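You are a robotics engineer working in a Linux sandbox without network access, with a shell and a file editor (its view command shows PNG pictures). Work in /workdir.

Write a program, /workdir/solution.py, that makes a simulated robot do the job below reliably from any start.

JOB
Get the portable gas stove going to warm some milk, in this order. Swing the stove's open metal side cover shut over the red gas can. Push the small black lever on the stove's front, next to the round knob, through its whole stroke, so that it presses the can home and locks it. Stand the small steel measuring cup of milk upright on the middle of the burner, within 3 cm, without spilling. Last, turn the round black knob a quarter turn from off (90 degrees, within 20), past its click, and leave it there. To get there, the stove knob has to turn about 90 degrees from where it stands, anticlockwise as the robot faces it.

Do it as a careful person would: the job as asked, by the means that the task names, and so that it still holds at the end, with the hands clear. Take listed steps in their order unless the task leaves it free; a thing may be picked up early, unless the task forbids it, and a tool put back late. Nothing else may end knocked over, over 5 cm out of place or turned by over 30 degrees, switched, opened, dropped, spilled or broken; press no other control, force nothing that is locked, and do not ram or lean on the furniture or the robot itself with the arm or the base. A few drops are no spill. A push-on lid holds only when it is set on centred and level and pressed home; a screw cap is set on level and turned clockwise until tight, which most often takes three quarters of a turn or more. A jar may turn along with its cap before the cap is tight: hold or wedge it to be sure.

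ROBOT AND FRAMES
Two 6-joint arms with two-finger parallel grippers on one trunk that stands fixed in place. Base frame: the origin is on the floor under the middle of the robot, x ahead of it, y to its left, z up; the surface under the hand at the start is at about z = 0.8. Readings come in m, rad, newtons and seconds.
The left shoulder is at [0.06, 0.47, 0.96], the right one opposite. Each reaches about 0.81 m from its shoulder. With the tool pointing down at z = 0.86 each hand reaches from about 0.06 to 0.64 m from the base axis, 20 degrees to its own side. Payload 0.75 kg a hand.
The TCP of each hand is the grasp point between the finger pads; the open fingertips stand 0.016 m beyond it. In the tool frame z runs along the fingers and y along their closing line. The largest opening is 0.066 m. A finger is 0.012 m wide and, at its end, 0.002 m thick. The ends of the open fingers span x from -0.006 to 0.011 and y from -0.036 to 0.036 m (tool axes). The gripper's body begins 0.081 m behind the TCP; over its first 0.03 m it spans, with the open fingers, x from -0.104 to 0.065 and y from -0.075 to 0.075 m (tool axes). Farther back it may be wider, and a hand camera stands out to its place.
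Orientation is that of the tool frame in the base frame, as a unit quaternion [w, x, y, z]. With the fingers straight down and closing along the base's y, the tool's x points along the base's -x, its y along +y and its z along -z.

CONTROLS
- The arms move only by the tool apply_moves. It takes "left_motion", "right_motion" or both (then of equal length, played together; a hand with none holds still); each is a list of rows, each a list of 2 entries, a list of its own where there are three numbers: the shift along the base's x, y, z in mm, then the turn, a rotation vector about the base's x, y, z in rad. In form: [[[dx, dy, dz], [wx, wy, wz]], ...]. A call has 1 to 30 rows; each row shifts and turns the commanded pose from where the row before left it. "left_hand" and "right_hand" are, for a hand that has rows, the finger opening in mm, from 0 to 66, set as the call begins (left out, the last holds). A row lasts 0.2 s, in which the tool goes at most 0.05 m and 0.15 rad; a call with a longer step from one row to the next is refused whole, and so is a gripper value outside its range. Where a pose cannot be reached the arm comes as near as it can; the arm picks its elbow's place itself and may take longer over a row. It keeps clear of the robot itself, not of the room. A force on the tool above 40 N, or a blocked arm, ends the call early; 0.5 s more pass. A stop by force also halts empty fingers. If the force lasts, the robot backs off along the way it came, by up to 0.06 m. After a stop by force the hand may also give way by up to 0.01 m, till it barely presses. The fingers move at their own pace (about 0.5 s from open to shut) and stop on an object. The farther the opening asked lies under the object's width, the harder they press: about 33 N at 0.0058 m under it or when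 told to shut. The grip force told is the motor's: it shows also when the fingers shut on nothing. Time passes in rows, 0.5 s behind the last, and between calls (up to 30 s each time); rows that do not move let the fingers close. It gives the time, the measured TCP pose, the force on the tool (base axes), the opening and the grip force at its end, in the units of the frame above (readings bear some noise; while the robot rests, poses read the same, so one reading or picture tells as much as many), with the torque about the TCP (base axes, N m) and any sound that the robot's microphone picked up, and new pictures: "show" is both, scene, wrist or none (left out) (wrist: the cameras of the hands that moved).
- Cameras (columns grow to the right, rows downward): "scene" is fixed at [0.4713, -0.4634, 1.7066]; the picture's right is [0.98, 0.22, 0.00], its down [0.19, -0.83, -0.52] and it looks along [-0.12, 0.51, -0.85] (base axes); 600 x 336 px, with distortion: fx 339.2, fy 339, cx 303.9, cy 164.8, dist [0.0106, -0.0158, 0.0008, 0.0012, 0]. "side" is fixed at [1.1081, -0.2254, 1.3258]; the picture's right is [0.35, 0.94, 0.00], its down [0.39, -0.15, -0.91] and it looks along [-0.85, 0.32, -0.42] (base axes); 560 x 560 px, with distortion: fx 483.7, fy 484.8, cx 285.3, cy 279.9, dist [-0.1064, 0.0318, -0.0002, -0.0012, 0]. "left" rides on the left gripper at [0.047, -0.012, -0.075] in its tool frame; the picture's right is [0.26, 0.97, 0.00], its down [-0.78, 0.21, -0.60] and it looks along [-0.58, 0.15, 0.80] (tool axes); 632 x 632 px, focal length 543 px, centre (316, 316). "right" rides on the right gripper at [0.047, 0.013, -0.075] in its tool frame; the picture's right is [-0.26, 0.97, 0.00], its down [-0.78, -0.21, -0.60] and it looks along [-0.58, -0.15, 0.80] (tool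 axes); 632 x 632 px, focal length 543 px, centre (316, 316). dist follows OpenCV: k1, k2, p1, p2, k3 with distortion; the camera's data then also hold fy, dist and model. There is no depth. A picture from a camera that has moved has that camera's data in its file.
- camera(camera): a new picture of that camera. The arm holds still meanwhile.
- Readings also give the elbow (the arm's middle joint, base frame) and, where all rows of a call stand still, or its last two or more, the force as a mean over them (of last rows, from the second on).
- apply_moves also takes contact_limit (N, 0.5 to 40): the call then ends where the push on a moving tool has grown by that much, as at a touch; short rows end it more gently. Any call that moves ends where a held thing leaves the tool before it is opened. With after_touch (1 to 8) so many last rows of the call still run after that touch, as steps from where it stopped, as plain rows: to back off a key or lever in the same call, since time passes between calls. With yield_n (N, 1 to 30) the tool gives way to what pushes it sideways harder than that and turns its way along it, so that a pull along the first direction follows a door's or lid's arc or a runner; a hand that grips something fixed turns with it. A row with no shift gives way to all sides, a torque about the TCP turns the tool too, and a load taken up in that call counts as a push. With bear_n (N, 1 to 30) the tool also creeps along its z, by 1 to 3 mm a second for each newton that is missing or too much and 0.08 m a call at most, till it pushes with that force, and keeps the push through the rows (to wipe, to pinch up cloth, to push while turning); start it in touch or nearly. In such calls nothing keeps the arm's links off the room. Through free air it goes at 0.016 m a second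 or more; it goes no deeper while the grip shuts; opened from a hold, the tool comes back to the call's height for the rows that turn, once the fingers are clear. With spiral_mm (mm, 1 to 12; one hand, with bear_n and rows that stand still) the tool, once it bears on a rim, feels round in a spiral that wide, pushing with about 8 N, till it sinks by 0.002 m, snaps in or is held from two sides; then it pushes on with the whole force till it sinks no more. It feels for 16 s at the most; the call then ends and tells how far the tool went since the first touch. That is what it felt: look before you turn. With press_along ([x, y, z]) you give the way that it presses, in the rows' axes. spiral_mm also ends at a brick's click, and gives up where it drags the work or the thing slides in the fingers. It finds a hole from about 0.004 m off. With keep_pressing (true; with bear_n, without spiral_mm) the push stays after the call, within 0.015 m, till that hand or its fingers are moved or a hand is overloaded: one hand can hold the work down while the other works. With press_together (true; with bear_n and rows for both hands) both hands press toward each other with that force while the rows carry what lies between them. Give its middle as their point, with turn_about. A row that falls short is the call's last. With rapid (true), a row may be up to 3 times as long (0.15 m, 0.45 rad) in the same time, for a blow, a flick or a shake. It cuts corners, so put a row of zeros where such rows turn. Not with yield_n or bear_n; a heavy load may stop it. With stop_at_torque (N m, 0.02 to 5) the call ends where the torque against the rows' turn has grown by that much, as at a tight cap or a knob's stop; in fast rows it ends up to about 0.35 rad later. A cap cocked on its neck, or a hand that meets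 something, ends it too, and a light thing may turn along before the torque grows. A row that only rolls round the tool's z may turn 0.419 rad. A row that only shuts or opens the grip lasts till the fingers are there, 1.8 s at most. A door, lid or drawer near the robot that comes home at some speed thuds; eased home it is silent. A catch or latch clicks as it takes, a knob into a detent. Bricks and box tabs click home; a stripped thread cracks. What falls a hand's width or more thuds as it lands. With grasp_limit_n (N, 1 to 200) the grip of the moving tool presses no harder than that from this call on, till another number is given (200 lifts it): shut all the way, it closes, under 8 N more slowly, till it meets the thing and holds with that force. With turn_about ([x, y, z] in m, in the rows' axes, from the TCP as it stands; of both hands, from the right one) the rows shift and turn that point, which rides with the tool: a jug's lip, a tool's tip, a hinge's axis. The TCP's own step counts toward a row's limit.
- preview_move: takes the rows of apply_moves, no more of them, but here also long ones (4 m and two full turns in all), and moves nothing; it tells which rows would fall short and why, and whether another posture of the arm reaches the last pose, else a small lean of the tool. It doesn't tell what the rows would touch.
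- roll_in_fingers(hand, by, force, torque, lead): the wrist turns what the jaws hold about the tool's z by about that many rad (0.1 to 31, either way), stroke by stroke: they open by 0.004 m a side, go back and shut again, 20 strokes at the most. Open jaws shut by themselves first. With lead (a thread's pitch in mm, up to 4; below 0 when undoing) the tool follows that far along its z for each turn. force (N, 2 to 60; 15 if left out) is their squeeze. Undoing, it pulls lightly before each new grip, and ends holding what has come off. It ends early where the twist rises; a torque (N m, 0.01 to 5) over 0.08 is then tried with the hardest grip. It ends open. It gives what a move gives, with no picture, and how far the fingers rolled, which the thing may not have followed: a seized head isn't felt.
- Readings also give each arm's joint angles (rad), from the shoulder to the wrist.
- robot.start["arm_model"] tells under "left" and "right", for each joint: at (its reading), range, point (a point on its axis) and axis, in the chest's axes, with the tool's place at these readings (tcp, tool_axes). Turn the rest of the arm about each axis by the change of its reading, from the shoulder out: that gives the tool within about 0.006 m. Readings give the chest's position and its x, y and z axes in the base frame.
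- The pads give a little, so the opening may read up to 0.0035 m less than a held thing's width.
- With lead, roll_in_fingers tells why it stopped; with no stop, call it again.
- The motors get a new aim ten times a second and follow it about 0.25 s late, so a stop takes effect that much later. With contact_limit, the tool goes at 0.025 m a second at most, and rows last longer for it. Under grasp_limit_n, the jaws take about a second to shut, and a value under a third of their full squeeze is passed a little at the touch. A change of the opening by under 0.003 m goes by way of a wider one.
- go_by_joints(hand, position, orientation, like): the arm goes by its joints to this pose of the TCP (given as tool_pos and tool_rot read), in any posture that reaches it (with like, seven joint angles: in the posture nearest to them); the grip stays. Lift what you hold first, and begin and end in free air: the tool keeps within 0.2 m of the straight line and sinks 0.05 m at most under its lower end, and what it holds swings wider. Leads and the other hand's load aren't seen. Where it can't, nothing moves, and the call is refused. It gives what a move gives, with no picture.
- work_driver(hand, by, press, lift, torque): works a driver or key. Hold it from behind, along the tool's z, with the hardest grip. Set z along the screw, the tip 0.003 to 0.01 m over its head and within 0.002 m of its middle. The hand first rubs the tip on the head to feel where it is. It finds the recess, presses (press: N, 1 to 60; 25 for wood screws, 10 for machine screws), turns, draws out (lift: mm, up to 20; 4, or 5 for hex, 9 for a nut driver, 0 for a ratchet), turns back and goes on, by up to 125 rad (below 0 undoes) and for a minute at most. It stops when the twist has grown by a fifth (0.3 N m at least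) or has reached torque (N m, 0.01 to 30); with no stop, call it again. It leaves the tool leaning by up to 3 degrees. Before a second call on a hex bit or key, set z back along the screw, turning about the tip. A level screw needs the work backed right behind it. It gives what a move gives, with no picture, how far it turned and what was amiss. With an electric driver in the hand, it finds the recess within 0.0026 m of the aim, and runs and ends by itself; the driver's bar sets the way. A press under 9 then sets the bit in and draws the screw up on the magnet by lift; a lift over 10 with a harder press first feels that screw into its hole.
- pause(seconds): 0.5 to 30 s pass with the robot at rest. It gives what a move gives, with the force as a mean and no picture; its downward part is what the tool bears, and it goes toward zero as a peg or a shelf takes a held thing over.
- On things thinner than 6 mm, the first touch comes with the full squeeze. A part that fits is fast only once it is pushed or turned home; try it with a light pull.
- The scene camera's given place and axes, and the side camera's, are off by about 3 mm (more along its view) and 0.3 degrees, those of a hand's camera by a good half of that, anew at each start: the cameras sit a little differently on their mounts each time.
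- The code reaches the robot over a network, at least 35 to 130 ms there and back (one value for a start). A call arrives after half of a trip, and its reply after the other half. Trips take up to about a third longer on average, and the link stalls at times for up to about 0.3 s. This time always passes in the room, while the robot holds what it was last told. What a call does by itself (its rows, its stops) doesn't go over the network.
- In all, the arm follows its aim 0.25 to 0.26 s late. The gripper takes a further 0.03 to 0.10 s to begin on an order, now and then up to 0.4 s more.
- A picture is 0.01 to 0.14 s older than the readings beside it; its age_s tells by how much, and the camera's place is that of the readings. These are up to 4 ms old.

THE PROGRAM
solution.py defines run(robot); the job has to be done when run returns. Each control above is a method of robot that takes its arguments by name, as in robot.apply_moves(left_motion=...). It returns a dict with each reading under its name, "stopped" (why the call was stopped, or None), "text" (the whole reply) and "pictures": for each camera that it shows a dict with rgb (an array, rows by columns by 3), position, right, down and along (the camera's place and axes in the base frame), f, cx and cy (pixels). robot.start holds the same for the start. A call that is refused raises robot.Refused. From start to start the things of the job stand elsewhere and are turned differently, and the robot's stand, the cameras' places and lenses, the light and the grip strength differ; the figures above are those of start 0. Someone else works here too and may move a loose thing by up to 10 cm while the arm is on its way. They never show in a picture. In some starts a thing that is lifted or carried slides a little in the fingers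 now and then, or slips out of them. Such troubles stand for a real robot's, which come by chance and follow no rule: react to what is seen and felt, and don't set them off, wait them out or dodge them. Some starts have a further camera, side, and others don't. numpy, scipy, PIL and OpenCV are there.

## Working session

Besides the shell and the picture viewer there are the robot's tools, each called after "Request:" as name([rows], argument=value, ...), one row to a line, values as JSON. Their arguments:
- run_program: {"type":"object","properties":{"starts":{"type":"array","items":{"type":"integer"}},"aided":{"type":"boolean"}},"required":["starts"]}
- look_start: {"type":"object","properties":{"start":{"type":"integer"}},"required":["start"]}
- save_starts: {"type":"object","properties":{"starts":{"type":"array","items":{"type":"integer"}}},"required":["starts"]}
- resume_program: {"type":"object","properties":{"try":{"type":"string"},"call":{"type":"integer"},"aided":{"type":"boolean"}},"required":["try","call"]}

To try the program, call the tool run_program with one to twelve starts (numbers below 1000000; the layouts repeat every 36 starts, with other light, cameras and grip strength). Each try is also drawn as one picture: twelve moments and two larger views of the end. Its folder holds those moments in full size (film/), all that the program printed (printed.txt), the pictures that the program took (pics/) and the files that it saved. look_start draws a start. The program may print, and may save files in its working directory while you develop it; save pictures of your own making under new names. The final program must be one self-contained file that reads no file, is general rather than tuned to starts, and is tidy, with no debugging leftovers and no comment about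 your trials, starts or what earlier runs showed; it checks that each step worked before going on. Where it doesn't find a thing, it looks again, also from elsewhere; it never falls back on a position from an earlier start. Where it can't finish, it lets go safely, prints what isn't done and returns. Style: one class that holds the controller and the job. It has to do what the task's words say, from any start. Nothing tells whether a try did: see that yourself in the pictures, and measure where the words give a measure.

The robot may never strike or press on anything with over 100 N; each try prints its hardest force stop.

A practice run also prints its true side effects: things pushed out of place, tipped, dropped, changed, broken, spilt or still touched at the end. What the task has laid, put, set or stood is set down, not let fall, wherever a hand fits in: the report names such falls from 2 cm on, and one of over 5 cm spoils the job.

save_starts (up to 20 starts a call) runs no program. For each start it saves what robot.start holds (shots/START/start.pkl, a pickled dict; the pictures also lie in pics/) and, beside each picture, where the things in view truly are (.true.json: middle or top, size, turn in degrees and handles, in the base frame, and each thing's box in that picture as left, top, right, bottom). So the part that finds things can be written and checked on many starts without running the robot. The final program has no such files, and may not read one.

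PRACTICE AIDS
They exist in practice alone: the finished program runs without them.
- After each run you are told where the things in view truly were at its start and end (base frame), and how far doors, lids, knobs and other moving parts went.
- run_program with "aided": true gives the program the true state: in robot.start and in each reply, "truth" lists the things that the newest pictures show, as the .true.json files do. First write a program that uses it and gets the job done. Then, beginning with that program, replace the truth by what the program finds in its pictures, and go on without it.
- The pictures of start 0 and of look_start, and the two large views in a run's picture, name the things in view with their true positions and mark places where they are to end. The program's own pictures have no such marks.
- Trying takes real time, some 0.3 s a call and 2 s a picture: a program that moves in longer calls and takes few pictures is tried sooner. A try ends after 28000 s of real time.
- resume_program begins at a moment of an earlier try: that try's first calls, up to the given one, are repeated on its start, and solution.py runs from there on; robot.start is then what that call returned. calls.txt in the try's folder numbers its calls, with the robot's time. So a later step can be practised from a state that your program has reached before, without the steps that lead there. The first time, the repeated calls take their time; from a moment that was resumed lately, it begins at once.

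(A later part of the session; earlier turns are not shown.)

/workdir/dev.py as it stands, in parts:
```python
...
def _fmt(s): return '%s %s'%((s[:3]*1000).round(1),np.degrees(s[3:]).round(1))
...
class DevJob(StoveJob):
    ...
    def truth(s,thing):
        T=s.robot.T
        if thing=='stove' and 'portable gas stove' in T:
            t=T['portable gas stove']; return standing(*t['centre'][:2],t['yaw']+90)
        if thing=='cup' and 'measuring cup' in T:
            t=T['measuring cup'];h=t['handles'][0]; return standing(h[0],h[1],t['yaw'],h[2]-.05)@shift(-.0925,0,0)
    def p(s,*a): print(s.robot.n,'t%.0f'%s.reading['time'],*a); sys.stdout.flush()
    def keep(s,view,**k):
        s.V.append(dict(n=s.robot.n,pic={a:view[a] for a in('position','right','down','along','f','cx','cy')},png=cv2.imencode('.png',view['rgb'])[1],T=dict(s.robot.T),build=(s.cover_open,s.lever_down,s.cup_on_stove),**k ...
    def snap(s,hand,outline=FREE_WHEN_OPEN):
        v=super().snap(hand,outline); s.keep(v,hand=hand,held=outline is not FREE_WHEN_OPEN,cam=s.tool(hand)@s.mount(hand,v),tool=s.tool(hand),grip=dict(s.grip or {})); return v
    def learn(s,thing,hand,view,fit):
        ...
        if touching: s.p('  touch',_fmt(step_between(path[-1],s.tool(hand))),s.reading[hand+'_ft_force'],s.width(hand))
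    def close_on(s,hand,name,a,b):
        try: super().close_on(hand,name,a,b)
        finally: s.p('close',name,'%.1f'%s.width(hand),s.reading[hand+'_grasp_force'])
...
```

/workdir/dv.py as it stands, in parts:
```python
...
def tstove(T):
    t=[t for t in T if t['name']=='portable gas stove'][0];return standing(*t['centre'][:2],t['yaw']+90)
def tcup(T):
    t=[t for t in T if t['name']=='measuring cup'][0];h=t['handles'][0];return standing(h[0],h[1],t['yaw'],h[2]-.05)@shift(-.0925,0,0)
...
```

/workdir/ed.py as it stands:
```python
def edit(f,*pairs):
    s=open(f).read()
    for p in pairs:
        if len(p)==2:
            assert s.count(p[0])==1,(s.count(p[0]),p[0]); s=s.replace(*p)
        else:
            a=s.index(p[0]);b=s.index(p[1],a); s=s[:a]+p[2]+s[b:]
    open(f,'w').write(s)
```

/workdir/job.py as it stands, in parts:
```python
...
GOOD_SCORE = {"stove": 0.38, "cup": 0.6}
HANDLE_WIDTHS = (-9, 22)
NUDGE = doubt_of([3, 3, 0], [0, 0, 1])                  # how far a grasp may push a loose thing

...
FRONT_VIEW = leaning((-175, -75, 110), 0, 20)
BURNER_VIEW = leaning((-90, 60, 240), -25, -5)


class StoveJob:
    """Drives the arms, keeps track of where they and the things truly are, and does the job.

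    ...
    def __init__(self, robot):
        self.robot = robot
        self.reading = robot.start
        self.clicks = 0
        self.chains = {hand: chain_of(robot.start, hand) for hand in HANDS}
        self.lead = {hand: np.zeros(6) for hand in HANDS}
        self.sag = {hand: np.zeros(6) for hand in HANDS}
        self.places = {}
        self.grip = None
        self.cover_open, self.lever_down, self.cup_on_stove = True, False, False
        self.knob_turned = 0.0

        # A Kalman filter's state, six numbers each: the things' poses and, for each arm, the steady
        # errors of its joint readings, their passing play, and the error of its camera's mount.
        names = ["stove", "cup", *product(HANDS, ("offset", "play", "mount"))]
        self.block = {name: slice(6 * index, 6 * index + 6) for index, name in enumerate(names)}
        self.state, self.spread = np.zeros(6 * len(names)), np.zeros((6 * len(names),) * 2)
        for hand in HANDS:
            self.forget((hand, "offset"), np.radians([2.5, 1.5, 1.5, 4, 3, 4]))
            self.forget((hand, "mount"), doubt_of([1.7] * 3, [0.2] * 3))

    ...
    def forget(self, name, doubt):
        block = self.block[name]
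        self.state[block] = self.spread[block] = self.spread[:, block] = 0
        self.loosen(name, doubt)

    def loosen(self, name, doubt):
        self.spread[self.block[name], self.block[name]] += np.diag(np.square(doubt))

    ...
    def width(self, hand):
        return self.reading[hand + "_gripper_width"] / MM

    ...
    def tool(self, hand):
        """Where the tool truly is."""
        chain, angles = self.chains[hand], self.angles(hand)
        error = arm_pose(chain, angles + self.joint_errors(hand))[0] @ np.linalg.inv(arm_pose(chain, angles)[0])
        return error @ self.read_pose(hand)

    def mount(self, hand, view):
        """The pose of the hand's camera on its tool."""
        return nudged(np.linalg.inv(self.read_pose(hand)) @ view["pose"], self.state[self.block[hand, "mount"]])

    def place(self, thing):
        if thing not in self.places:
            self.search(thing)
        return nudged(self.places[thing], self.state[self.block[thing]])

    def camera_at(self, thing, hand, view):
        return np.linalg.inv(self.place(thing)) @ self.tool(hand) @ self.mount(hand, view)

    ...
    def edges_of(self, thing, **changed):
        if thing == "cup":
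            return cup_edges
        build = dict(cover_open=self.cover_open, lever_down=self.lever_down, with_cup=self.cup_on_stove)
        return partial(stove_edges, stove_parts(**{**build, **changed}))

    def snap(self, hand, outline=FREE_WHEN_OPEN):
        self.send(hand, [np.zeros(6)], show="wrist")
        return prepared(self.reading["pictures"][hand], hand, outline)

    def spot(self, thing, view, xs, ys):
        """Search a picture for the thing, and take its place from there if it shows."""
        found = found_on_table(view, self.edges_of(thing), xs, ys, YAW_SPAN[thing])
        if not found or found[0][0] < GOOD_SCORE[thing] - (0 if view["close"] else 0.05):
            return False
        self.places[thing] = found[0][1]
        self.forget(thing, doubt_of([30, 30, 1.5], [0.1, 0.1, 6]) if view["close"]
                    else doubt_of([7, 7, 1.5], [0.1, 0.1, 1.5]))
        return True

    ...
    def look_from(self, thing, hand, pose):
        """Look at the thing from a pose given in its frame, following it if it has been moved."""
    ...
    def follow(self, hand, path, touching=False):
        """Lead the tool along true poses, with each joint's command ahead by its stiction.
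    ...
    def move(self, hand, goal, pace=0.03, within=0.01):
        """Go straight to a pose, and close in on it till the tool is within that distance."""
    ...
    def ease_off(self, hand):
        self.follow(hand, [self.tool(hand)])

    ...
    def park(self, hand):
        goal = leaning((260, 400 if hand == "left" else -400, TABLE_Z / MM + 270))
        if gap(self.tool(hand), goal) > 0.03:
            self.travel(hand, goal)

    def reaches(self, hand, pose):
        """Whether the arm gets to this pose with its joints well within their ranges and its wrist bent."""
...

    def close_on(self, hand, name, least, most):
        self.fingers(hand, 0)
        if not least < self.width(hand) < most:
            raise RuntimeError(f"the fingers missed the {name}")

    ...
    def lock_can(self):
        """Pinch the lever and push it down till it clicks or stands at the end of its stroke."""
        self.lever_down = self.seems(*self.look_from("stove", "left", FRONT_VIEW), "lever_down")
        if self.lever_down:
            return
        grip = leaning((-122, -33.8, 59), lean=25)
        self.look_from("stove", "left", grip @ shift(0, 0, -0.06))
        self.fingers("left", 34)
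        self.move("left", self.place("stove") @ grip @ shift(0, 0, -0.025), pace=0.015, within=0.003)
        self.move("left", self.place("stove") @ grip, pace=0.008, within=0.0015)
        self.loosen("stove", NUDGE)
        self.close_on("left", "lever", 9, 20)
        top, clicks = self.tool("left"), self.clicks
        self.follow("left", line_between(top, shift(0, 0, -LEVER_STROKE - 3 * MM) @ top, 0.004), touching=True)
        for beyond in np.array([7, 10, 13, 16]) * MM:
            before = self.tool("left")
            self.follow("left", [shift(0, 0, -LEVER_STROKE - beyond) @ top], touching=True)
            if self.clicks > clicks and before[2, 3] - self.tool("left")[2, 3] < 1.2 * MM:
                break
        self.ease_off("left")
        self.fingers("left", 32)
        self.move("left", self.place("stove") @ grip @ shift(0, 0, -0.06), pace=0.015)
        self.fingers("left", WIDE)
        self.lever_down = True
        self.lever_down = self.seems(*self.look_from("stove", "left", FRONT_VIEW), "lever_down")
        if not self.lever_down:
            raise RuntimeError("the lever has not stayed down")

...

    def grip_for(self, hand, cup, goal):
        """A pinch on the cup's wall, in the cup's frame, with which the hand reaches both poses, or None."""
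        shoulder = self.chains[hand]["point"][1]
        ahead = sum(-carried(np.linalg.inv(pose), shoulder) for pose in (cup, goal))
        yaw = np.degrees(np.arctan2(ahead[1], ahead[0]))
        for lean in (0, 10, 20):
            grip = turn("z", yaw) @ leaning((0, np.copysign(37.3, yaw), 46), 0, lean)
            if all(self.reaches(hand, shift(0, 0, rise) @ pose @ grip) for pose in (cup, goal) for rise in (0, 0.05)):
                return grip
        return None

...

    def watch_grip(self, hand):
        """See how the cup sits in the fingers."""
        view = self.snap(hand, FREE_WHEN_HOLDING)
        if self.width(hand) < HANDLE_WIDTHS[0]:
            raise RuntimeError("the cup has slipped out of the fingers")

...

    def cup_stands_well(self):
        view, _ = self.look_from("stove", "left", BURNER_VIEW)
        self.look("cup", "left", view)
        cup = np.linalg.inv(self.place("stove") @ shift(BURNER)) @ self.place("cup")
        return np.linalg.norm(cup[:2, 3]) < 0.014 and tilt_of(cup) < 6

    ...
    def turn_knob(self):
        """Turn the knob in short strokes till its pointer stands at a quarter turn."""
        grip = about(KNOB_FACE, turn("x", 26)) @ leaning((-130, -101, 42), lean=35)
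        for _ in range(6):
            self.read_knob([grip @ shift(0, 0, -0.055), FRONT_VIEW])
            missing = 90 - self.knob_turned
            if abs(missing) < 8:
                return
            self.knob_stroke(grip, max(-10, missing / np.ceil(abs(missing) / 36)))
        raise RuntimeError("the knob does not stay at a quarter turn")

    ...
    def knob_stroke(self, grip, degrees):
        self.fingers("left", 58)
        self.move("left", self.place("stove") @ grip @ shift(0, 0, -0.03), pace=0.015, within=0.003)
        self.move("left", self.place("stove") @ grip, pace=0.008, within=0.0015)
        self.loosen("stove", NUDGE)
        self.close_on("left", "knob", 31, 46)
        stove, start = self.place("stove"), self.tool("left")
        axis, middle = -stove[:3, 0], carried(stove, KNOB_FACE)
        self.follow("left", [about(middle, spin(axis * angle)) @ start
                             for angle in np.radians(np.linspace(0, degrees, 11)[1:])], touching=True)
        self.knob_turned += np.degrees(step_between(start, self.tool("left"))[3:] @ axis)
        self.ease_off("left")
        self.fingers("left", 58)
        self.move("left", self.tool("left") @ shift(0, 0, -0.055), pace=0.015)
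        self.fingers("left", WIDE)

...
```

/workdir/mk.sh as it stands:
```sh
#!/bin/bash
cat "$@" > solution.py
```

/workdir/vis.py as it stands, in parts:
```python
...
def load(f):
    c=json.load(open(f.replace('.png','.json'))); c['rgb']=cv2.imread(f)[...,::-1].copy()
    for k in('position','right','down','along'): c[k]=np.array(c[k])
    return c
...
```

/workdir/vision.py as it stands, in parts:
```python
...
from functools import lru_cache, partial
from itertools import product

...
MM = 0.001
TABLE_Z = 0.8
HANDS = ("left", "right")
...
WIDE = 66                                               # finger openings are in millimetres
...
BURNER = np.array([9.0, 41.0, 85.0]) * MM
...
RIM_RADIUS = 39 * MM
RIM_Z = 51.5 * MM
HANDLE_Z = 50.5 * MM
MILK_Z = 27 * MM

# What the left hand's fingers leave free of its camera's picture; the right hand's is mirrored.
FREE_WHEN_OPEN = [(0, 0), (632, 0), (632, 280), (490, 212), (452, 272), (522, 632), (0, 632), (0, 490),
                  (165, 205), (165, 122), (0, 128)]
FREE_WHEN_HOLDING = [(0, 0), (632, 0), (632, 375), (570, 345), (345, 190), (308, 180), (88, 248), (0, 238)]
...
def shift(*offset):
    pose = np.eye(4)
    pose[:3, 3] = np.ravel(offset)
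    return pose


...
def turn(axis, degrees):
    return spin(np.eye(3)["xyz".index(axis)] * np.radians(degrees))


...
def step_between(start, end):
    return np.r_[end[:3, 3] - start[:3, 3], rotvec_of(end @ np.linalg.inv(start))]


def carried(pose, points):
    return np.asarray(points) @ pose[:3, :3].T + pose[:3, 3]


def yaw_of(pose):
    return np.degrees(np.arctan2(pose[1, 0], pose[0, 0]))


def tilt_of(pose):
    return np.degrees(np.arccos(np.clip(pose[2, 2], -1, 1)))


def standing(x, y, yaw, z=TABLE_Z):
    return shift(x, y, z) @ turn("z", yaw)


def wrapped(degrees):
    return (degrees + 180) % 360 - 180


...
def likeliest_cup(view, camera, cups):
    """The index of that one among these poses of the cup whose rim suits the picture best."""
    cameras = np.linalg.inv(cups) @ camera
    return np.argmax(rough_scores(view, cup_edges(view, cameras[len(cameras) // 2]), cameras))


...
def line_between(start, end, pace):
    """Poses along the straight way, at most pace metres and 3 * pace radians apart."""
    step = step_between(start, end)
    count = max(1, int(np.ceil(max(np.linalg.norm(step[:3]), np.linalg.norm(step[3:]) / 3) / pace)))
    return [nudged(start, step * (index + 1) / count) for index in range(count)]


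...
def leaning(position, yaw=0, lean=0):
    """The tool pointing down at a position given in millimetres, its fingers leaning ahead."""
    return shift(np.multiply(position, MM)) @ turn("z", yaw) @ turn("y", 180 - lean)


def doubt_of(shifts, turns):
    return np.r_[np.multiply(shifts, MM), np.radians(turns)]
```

```bash
cd /workdir && python - <<'E'
from ed import edit
edit('job.py',
("HANDLE_WIDTHS = (-9, 22)\n","WIDTHS = {\"lever\": (9, 20), \"cup\": (1.3, 8), \"knob\": (31, 46)}\n"),
("BURNER_VIEW = leaning((-90, 60, 240), -25, -5)\n","""BURNER_VIEW = leaning((-90, 60, 240), -25, -5)

# The hand that holds the cup, its tool's pose in the cup's frame, and where the cup stood.
Hold = namedtuple("Hold", "hand grip origin")
"""),
("""        self.grip = None
        self.cover_open, self.lever_down, self.cup_on_stove = True, False, False
""","""        self.hold = None
        self.cover_open, self.lever_down = True, False
"""),
("with_cup=self.cup_on_stove)","with_cup=self.cup_on_stove())"),
("""    def camera_at(self, thing""","""    def cup_on_stove(self):
        return "cup" in self.places and bool(self.places["cup"][2, 3] > TABLE_Z + BURNER[2] / 2)

    def room_to_stove(self, pose):
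        x, y, _ = carried(np.linalg.inv(self.place("stove")), pose[:3, 3])
        return np.hypot(max(abs(x) - 0.135, 0), max(abs(y) - 0.145, 0))

    def camera_at(self, thing"""),
("""        if not found or found[0][0]""","""        found = [entry for entry in found if thing == "stove" or self.room_to_stove(entry[1]) > 0]
        if not found or found[0][0]"""),
("    def close_on(self","        for hand in HANDS:\n            if self.tool(hand)[2, 3] < TABLE_Z + 0.2",'''    def grips(self, hand, name):
        least, most = WIDTHS[name]
        return least < self.width(hand) < most

    def close_on(self, hand, name):
        self.fingers(hand, 0)
        if not self.grips(hand, name):
            raise RuntimeError(f"the fingers missed the {name}")

    def let_go(self):
        """Put back the cup if it is still held, open the hands and lift them off the work."""
        with suppress(RuntimeError):
            if self.hold and self.grips(self.hold.hand, "cup"):
                self.carry_cup(self.hold.origin)
        with suppress(RuntimeError):
            if self.hold:
                self.release_cup()
'''),
('self.close_on("left", "lever", 9, 20)','self.close_on("left", "lever")'),
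('self.close_on("left", "knob", 31, 46)','self.close_on("left", "knob")'),
("if abs(missing) < 8:","if abs(missing) < 9:"),
("    def grip_for(self","    def cup_stands_well",'''    def clears_stove(self, cup, margin):
        bowl, handle = self.room_to_stove(cup) - RIM_RADIUS, self.room_to_stove(cup @ shift(HANDLE_LENGTH, 0, 0))
        return min(bowl, handle) > margin

    def grip_for(self, hand, cup, goal, leans):
        """A pinch on the cup's wall, in the cup's frame, with which the hand reaches both poses, or None.

        The wall holds the cup level, where the thin handle lets it swing; the fingertips stay above the milk.
        """
        ahead = sum(-carried(np.linalg.inv(pose), self.chains[hand]["point"][1]) for pose in (cup, goal))
        straight = np.degrees(np.arctan2(ahead[1], ahead[0]))
        for yaw, side, lean in product(straight + np.array([0, -25, 25]), np.copysign(1, straight) * np.array([1, -1]), leans):
            off_handle = abs(wrapped(yaw + 90 * side)) > 40
            off_stove = (self.cup_on_stove() or self.room_to_stove(cup @ turn("z", yaw) @ shift(0, 0.07 * side, 0)) > 0)
            grip = turn("z", yaw) @ leaning((0, 37.3 * side, 41.5), 0, lean) @ shift(0, 0, -5 * MM)
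            poses = (shift(0, 0, rise) @ pose @ grip for pose in (cup, goal) for rise in (0, 0.05))
            if off_handle and off_stove and all(self.reaches(hand, pose) for pose in poses):
                return grip
        return None

    def plan_carry(self):
        """The hand, its grip and the cup's goal: the burner, else a spot from where the left hand can go on."""
        stove, cup = self.place("stove"), self.place("cup")
        burner = stove @ shift(BURNER) @ turn("z", yaw_of(cup) - yaw_of(stove))
        for leans in ((0, 10, 20), (0, 20, 30, 40)):
            grip = self.grip_for("left", cup, burner, leans)
            if grip is not None:
                return "left", grip, burner
            for x, y in product((0.41, 0.38), (0, -0.04, -0.08)):
                between = standing(x, y, yaw_of(cup))
                if self.clears_stove(between, 0.05) and self.grip_for("left", between, burner, leans) is not None:
                    grip = self.grip_for("right", cup, between, leans)
                    if grip is not None:
                        return "right", grip, between
        raise RuntimeError("the cup is out of reach")

    def pick_cup(self, hand, grip):
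        self.look_from("cup", hand, shift(-grip[0, 3], -grip[1, 3], 0.05) @ grip @ shift(0.035, 0, 0))
        self.fingers(hand, 24)
        self.move(hand, self.place("cup") @ shift(0, 0, 0.035) @ grip, pace=0.015, within=0.002)
        self.move(hand, self.place("cup") @ grip, pace=0.008, within=0.0015)
        origin = self.place("cup")
        self.loosen("cup", NUDGE)
        self.close_on(hand, "cup")
        view = self.snap(hand, FREE_WHEN_HOLDING)
        twisted = [turn("z", angle) @ np.linalg.inv(self.tool(hand)) @ origin for angle in np.arange(-14, 14.1, 0.5)]
        self.hold = Hold(hand, np.linalg.inv(twisted[likeliest_cup(view, self.mount(hand, view), twisted)]), origin)

    def slide_of_cup(self):
        """How far the held cup has slid toward the fingertips."""
        hand, grip, _ = self.hold
        view = self.snap(hand, FREE_WHEN_HOLDING)
        if not self.grips(hand, "cup"):
            raise RuntimeError("the cup has slipped out of the fingers")
        slides = np.arange(0, 20, 0.5) * MM
        cups = [shift(0, 0, slide) @ np.linalg.inv(grip) for slide in slides]
        return slides[likeliest_cup(view, self.mount(hand, view), cups)]

    def carry_cup(self, goal):
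        """Carry the held cup upright and lower it at the goal; if it slides over the table, lower it there."""
        hand, grip, _ = self.hold
        start = self.tool(hand) @ np.linalg.inv(grip)
        way = [standing(*pose[:2, 3], yaw_of(pose)) for pose in (start, *line_between(start, goal, 0.005))]
        free = list(takewhile(partial(self.clears_stove, margin=0.02), way))
        corners = [(spot, OVER_TABLE) for spot in free[:1] + free[-1:]]
        if len(free) < len(way):
            corners += [(spot, OVER_STOVE) for spot in ((free or way[:1])[-1], way[-1])]
        slide = 0
        for spot, height in corners:
            self.move(hand, shift(0, 0, height + slide) @ spot @ grip, pace=0.015, within=0.006)
            slide = self.slide_of_cup()
            if slide > 9 * MM and self.clears_stove(spot, 0.02):
                goal = spot
                break
        self.lower_cup(goal, slide)

    def lower_cup(self, goal, slide):
        """Go down in short steps till the cup is at the goal's height or bears on what is under it."""
        hand, grip, _ = self.hold
        self.move(hand, shift(0, 0, 0.016 + slide) @ goal @ grip, pace=0.008, within=0.002)
        for height in np.arange(0, 0.013 + slide, 0.004)[::-1]:
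            pose = shift(0, 0, height) @ goal @ grip
            self.follow(hand, [pose], touching=True)
            if self.tool(hand)[2, 3] - pose[2, 3] > 5 * MM:
                break
        self.ease_off(hand)

    def release_cup(self):
        (hand, grip, _), self.hold = self.hold, None
        cup = self.tool(hand) @ np.linalg.inv(grip)
        on_stove = self.room_to_stove(cup) == 0
        self.places["cup"] = standing(*cup[:2, 3], yaw_of(cup), TABLE_Z + BURNER[2] * on_stove)
        self.forget("cup", doubt_of([8, 8, 4], [5, 5, 8]) if on_stove else doubt_of([8, 8, 1], [0.1, 0.1, 8]))
        self.fingers(hand, 24)
        self.move(hand, shift(0, 0, 0.05) @ self.tool(hand), pace=0.012)
        self.fingers(hand, WIDE)

    def stand_cup(self):
        """Bring the cup to the burner, handing it over by way of the table where need be."""
        for _ in range(7):
            if self.cup_on_stove() and self.cup_stands_well():
                return
            hand, grip, _ = self.plan_carry()
            self.park("left" if hand == "right" else "right")
            self.look_from("cup", hand, shift(-grip[0, 3], -grip[1, 3], 0.11) @ grip @ shift(0.08, 0, 0))
            chosen, grip, goal = self.plan_carry()
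            if chosen == hand:
                self.pick_cup(hand, grip)
                self.carry_cup(goal)
                self.release_cup()
        raise RuntimeError("the cup does not stand on the middle of the burner")

'''),
("NUDGE = doubt_of","OVER_TABLE, OVER_STOVE = 0.025, 0.122                   # heights at which the cup is carried\nNUDGE = doubt_of"),
)
edit('vision.py',("from itertools import product","from itertools import product, takewhile"),("HANDLE_Z = 50.5 * MM\n","HANDLE_Z = 50.5 * MM\nHANDLE_LENGTH = 125 * MM\n"))
edit('dev.py',("s.cup_on_stove),**k","s.cup_on_stove()),**k"),("grip=dict(s.grip or {})","grip=dict(cup=np.linalg.inv(s.hold.grip) if s.hold else np.linalg.inv(s.tool(hand))@s.place('cup') if outline is not FREE_WHEN_OPEN else None)"),
("def close_on(s,hand,name,a,b)","def close_on(s,hand,name)"),("super().close_on(hand,name,a,b)","super().close_on(hand,name)"),
("    def watch_grip","    def cup_stands_well",'''    def slide_of_cup(s):
        r=-1; hand=s.hold.hand
        try: r=super().slide_of_cup(); return r
        finally:
            X=s.truth('cup'); c=s.tool(hand)@np.linalg.inv(s.hold.grip); t=s.robot.T.get('measuring cup',{})
            s.p('held',hand,'%.1f'%s.width(hand),c[:3,3].round(3),'slide %.1f'%(r*1000),'' if X is None else 'err %s true tilt %s foot %s'%(_fmt(step_between(X,c)),t['tilt'],t['foot_top_z'][0]))
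    def fingers(s,hand,o):
        w=s.width(hand); super().fingers(hand,o)
        if w<2: s.p('was shut at',w)
'''))
E
./mk.sh vision.py job.py dev.py; python -m pyflakes solution.py 2>/dev/null | head
cat > t9.py <<'E'
import pickle,glob,json,numpy as np,time
from dv import tcup,tstove
import solution as S
class R: pass
for s in range(36):
    r=R(); r.start=pickle.load(open(f'shots/{s}/start.pkl','rb')); j=S.StoveJob(r)
    T=json.load(open(f'shots/{s}/pics/000_scene.true.json')); T=T if isinstance(T,list) else T['things']
    j.places={'cup':tcup(T),'stove':tstove(T)}; t=time.time(); h,g,goal=j.plan_carry()
    print(s,h[0],round(180-S.tilt_of(g)),round(np.degrees(np.arctan2(g[1,3],g[0,3]))),'%.1fs'%(time.time()-t),end=' | ')
print()
for sx,sy in((.5,.25),(.6,.3)):
  j.places['stove']=S.standing(sx,sy,0)
  for x in np.arange(.64,.2,-.04):
    row='%.2f '%x
    for y in np.arange(.2,-.34,-.04):
        j.places['cup']=S.standing(x,y,-90)
        if j.room_to_stove(j.places['cup'])<.04: row+='  #     ';continue
        try: h,g,goal=j.plan_carry(); row+='%s%02d/%4d'%(h[0],round(180-S.tilt_of(g)),np.degrees(np.arctan2(g[1,3],g[0,3])))
        except RuntimeError: row+='  -     '
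        row+=''
    print(row)
E
python t9.py
```

```text
0 r 10 -133 0.0s | 1 r 10 -130 0.0s | 2 l 0 137 0.0s | 3 l 0 150 0.0s | 4 r 10 -129 0.0s | 5 l 20 145 0.0s | 6 l 20 140 0.0s | 7 l 10 143 0.0s | 8 r 10 -126 0.0s | 9 r 10 -130 0.0s | 10 r 10 -130 0.0s | 11 r 10 -129 0.0s | 12 l 20 150 0.0s | 13 r 10 -128 0.0s | 14 r 20 -128 0.0s | 15 l 10 145 0.0s | 16 l 0 139 0.0s | 17 l 10 147 0.0s | 18 r 10 -130 0.0s | 19 r 10 -131 0.0s | 20 l 10 145 0.0s | 21 l 0 148 0.0s | 22 r 10 -133 0.0s | 23 r 10 -129 0.0s | 24 l 20 149 0.0s | 25 r 10 -129 0.0s | 26 r 10 -131 0.0s | 27 r 10 -133 0.0s | 28 l 20 150 0.0s | 29 l 10 136 0.0s | 30 r 10 -130 0.0s | 31 r 10 -128 0.0s | 32 r 10 -128 0.0s | 33 r 10 -132 0.0s | 34 r 10 -130 0.0s | 35 l 0 145 0.0s | 
0.64   #       #       #       #       -       -       -       -     r30/-134r30/-136r20/-138r20/-140r10/-143r10/-144
0.60   #       #       #       #     l40/ 153  -       -     r30/-132r20/-134r20/-136r10/-138r10/-140r10/-142r10/-143
0.56   #       #       #       #     l30/ 151l40/ 150l40/ 148r20/-132r20/-133r10/-136r10/-137r10/-139r10/-140r10/-142
0.52   #       #       #       #     l20/ 148l30/ 148r20/-129r10/-131r10/-133r10/-134r10/-136r10/-137r10/-139r10/-141
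0.48   #       #       #       #     l10/ 146l20/ 145r10/-129r10/-130r10/-131r10/-133r10/-134r10/-136r10/-138r10/-139
0.44   #       #       #       #     l00/ 143l10/ 143l20/ 142r10/-128r10/-130r10/-131r10/-133r10/-134r10/-136r10/-138
0.40   #       #       #       #     l00/ 142l10/ 141l10/ 140l20/ 139r10/-128r10/-130r10/-131r10/-133r10/-134r10/-136
0.36   #       #       #       #     l00/ 140l00/ 139l10/ 138l20/ 138r10/-127r10/-128r10/-129r10/-131r10/-133r10/-135
0.32 l00/ 147l00/ 145l00/ 143l00/ 141l00/ 139l00/ 137l00/ 135l10/ 135l20/ 135r10/-126r10/-128r10/-129r10/-131r10/-133
0.28 l00/ 146l00/ 143l00/ 141l00/ 139l00/ 137l00/ 135l00/ 134l10/ 133l20/ 133r10/-124r10/-126r10/-127r10/-129r10/-131
0.24 l00/ 144l00/ 142l00/ 139l00/ 137l00/ 135l00/ 134l00/ 132l00/ 130l20/ 131r10/-122r10/-124r10/-125r10/-127r10/-129
0.64   #       #       #     l40/ 160  -       -       -       -     r30/-134r30/-136r20/-138r20/-140r10/-143r10/-144
0.60   #       #       #     l30/ 158l40/ 157  -       -     r30/-132r20/-134r20/-136r10/-138r10/-140r10/-142r10/-143
0.56   #       #       #     l20/ 156l30/ 155l40/ 155l40/ 153r20/-132r20/-133r10/-136r10/-137r10/-139r10/-140r10/-142
0.52   #       #       #     l10/ 154l20/ 153l30/ 153r20/-129r10/-131r10/-133r10/-134r10/-136r10/-137r10/-139r10/-141
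0.48   #       #       #     l10/ 153l10/ 151l20/ 150r10/-129r10/-130r10/-131r10/-133r10/-134r10/-136r10/-138r10/-139
0.44   #       #     l00/ -52l10/ 152l20/ 151l20/ 149l20/ 148r10/-128r10/-130r10/-131r10/-133r10/-134r10/-136r10/-138
0.40 l10/ 157l10/ 155l10/ 153l20/ 152l20/ 150l20/ 148l20/ 146l20/ 145r10/-128r10/-130r10/-131r10/-133r10/-134r10/-136
0.36 l10/ 156l10/ 154l10/ 151l20/ 151l20/ 149l20/ 147l20/ 145l20/ 143r10/-127r10/-128r10/-129r10/-131r10/-133r10/-135
0.32 l10/ 155l10/ 152l20/ 152l20/ 149l20/ 148l20/ 146l20/ 144l20/ 142l20/ 141r10/-126r10/-128r10/-129r10/-131r10/-133
0.28 l10/ 153l10/ 151l20/ 150l20/ 148l20/ 146l20/ 144l20/ 142l20/ 141l20/ 139r10/-124r10/-126r10/-127r10/-129r10/-131
0.24 l10/ 152l20/ 151l20/ 149l20/ 147l20/ 145l20/ 143l20/ 141l20/ 139l20/ 138r10/-122r10/-124r10/-125r10/-127r10/-129
```

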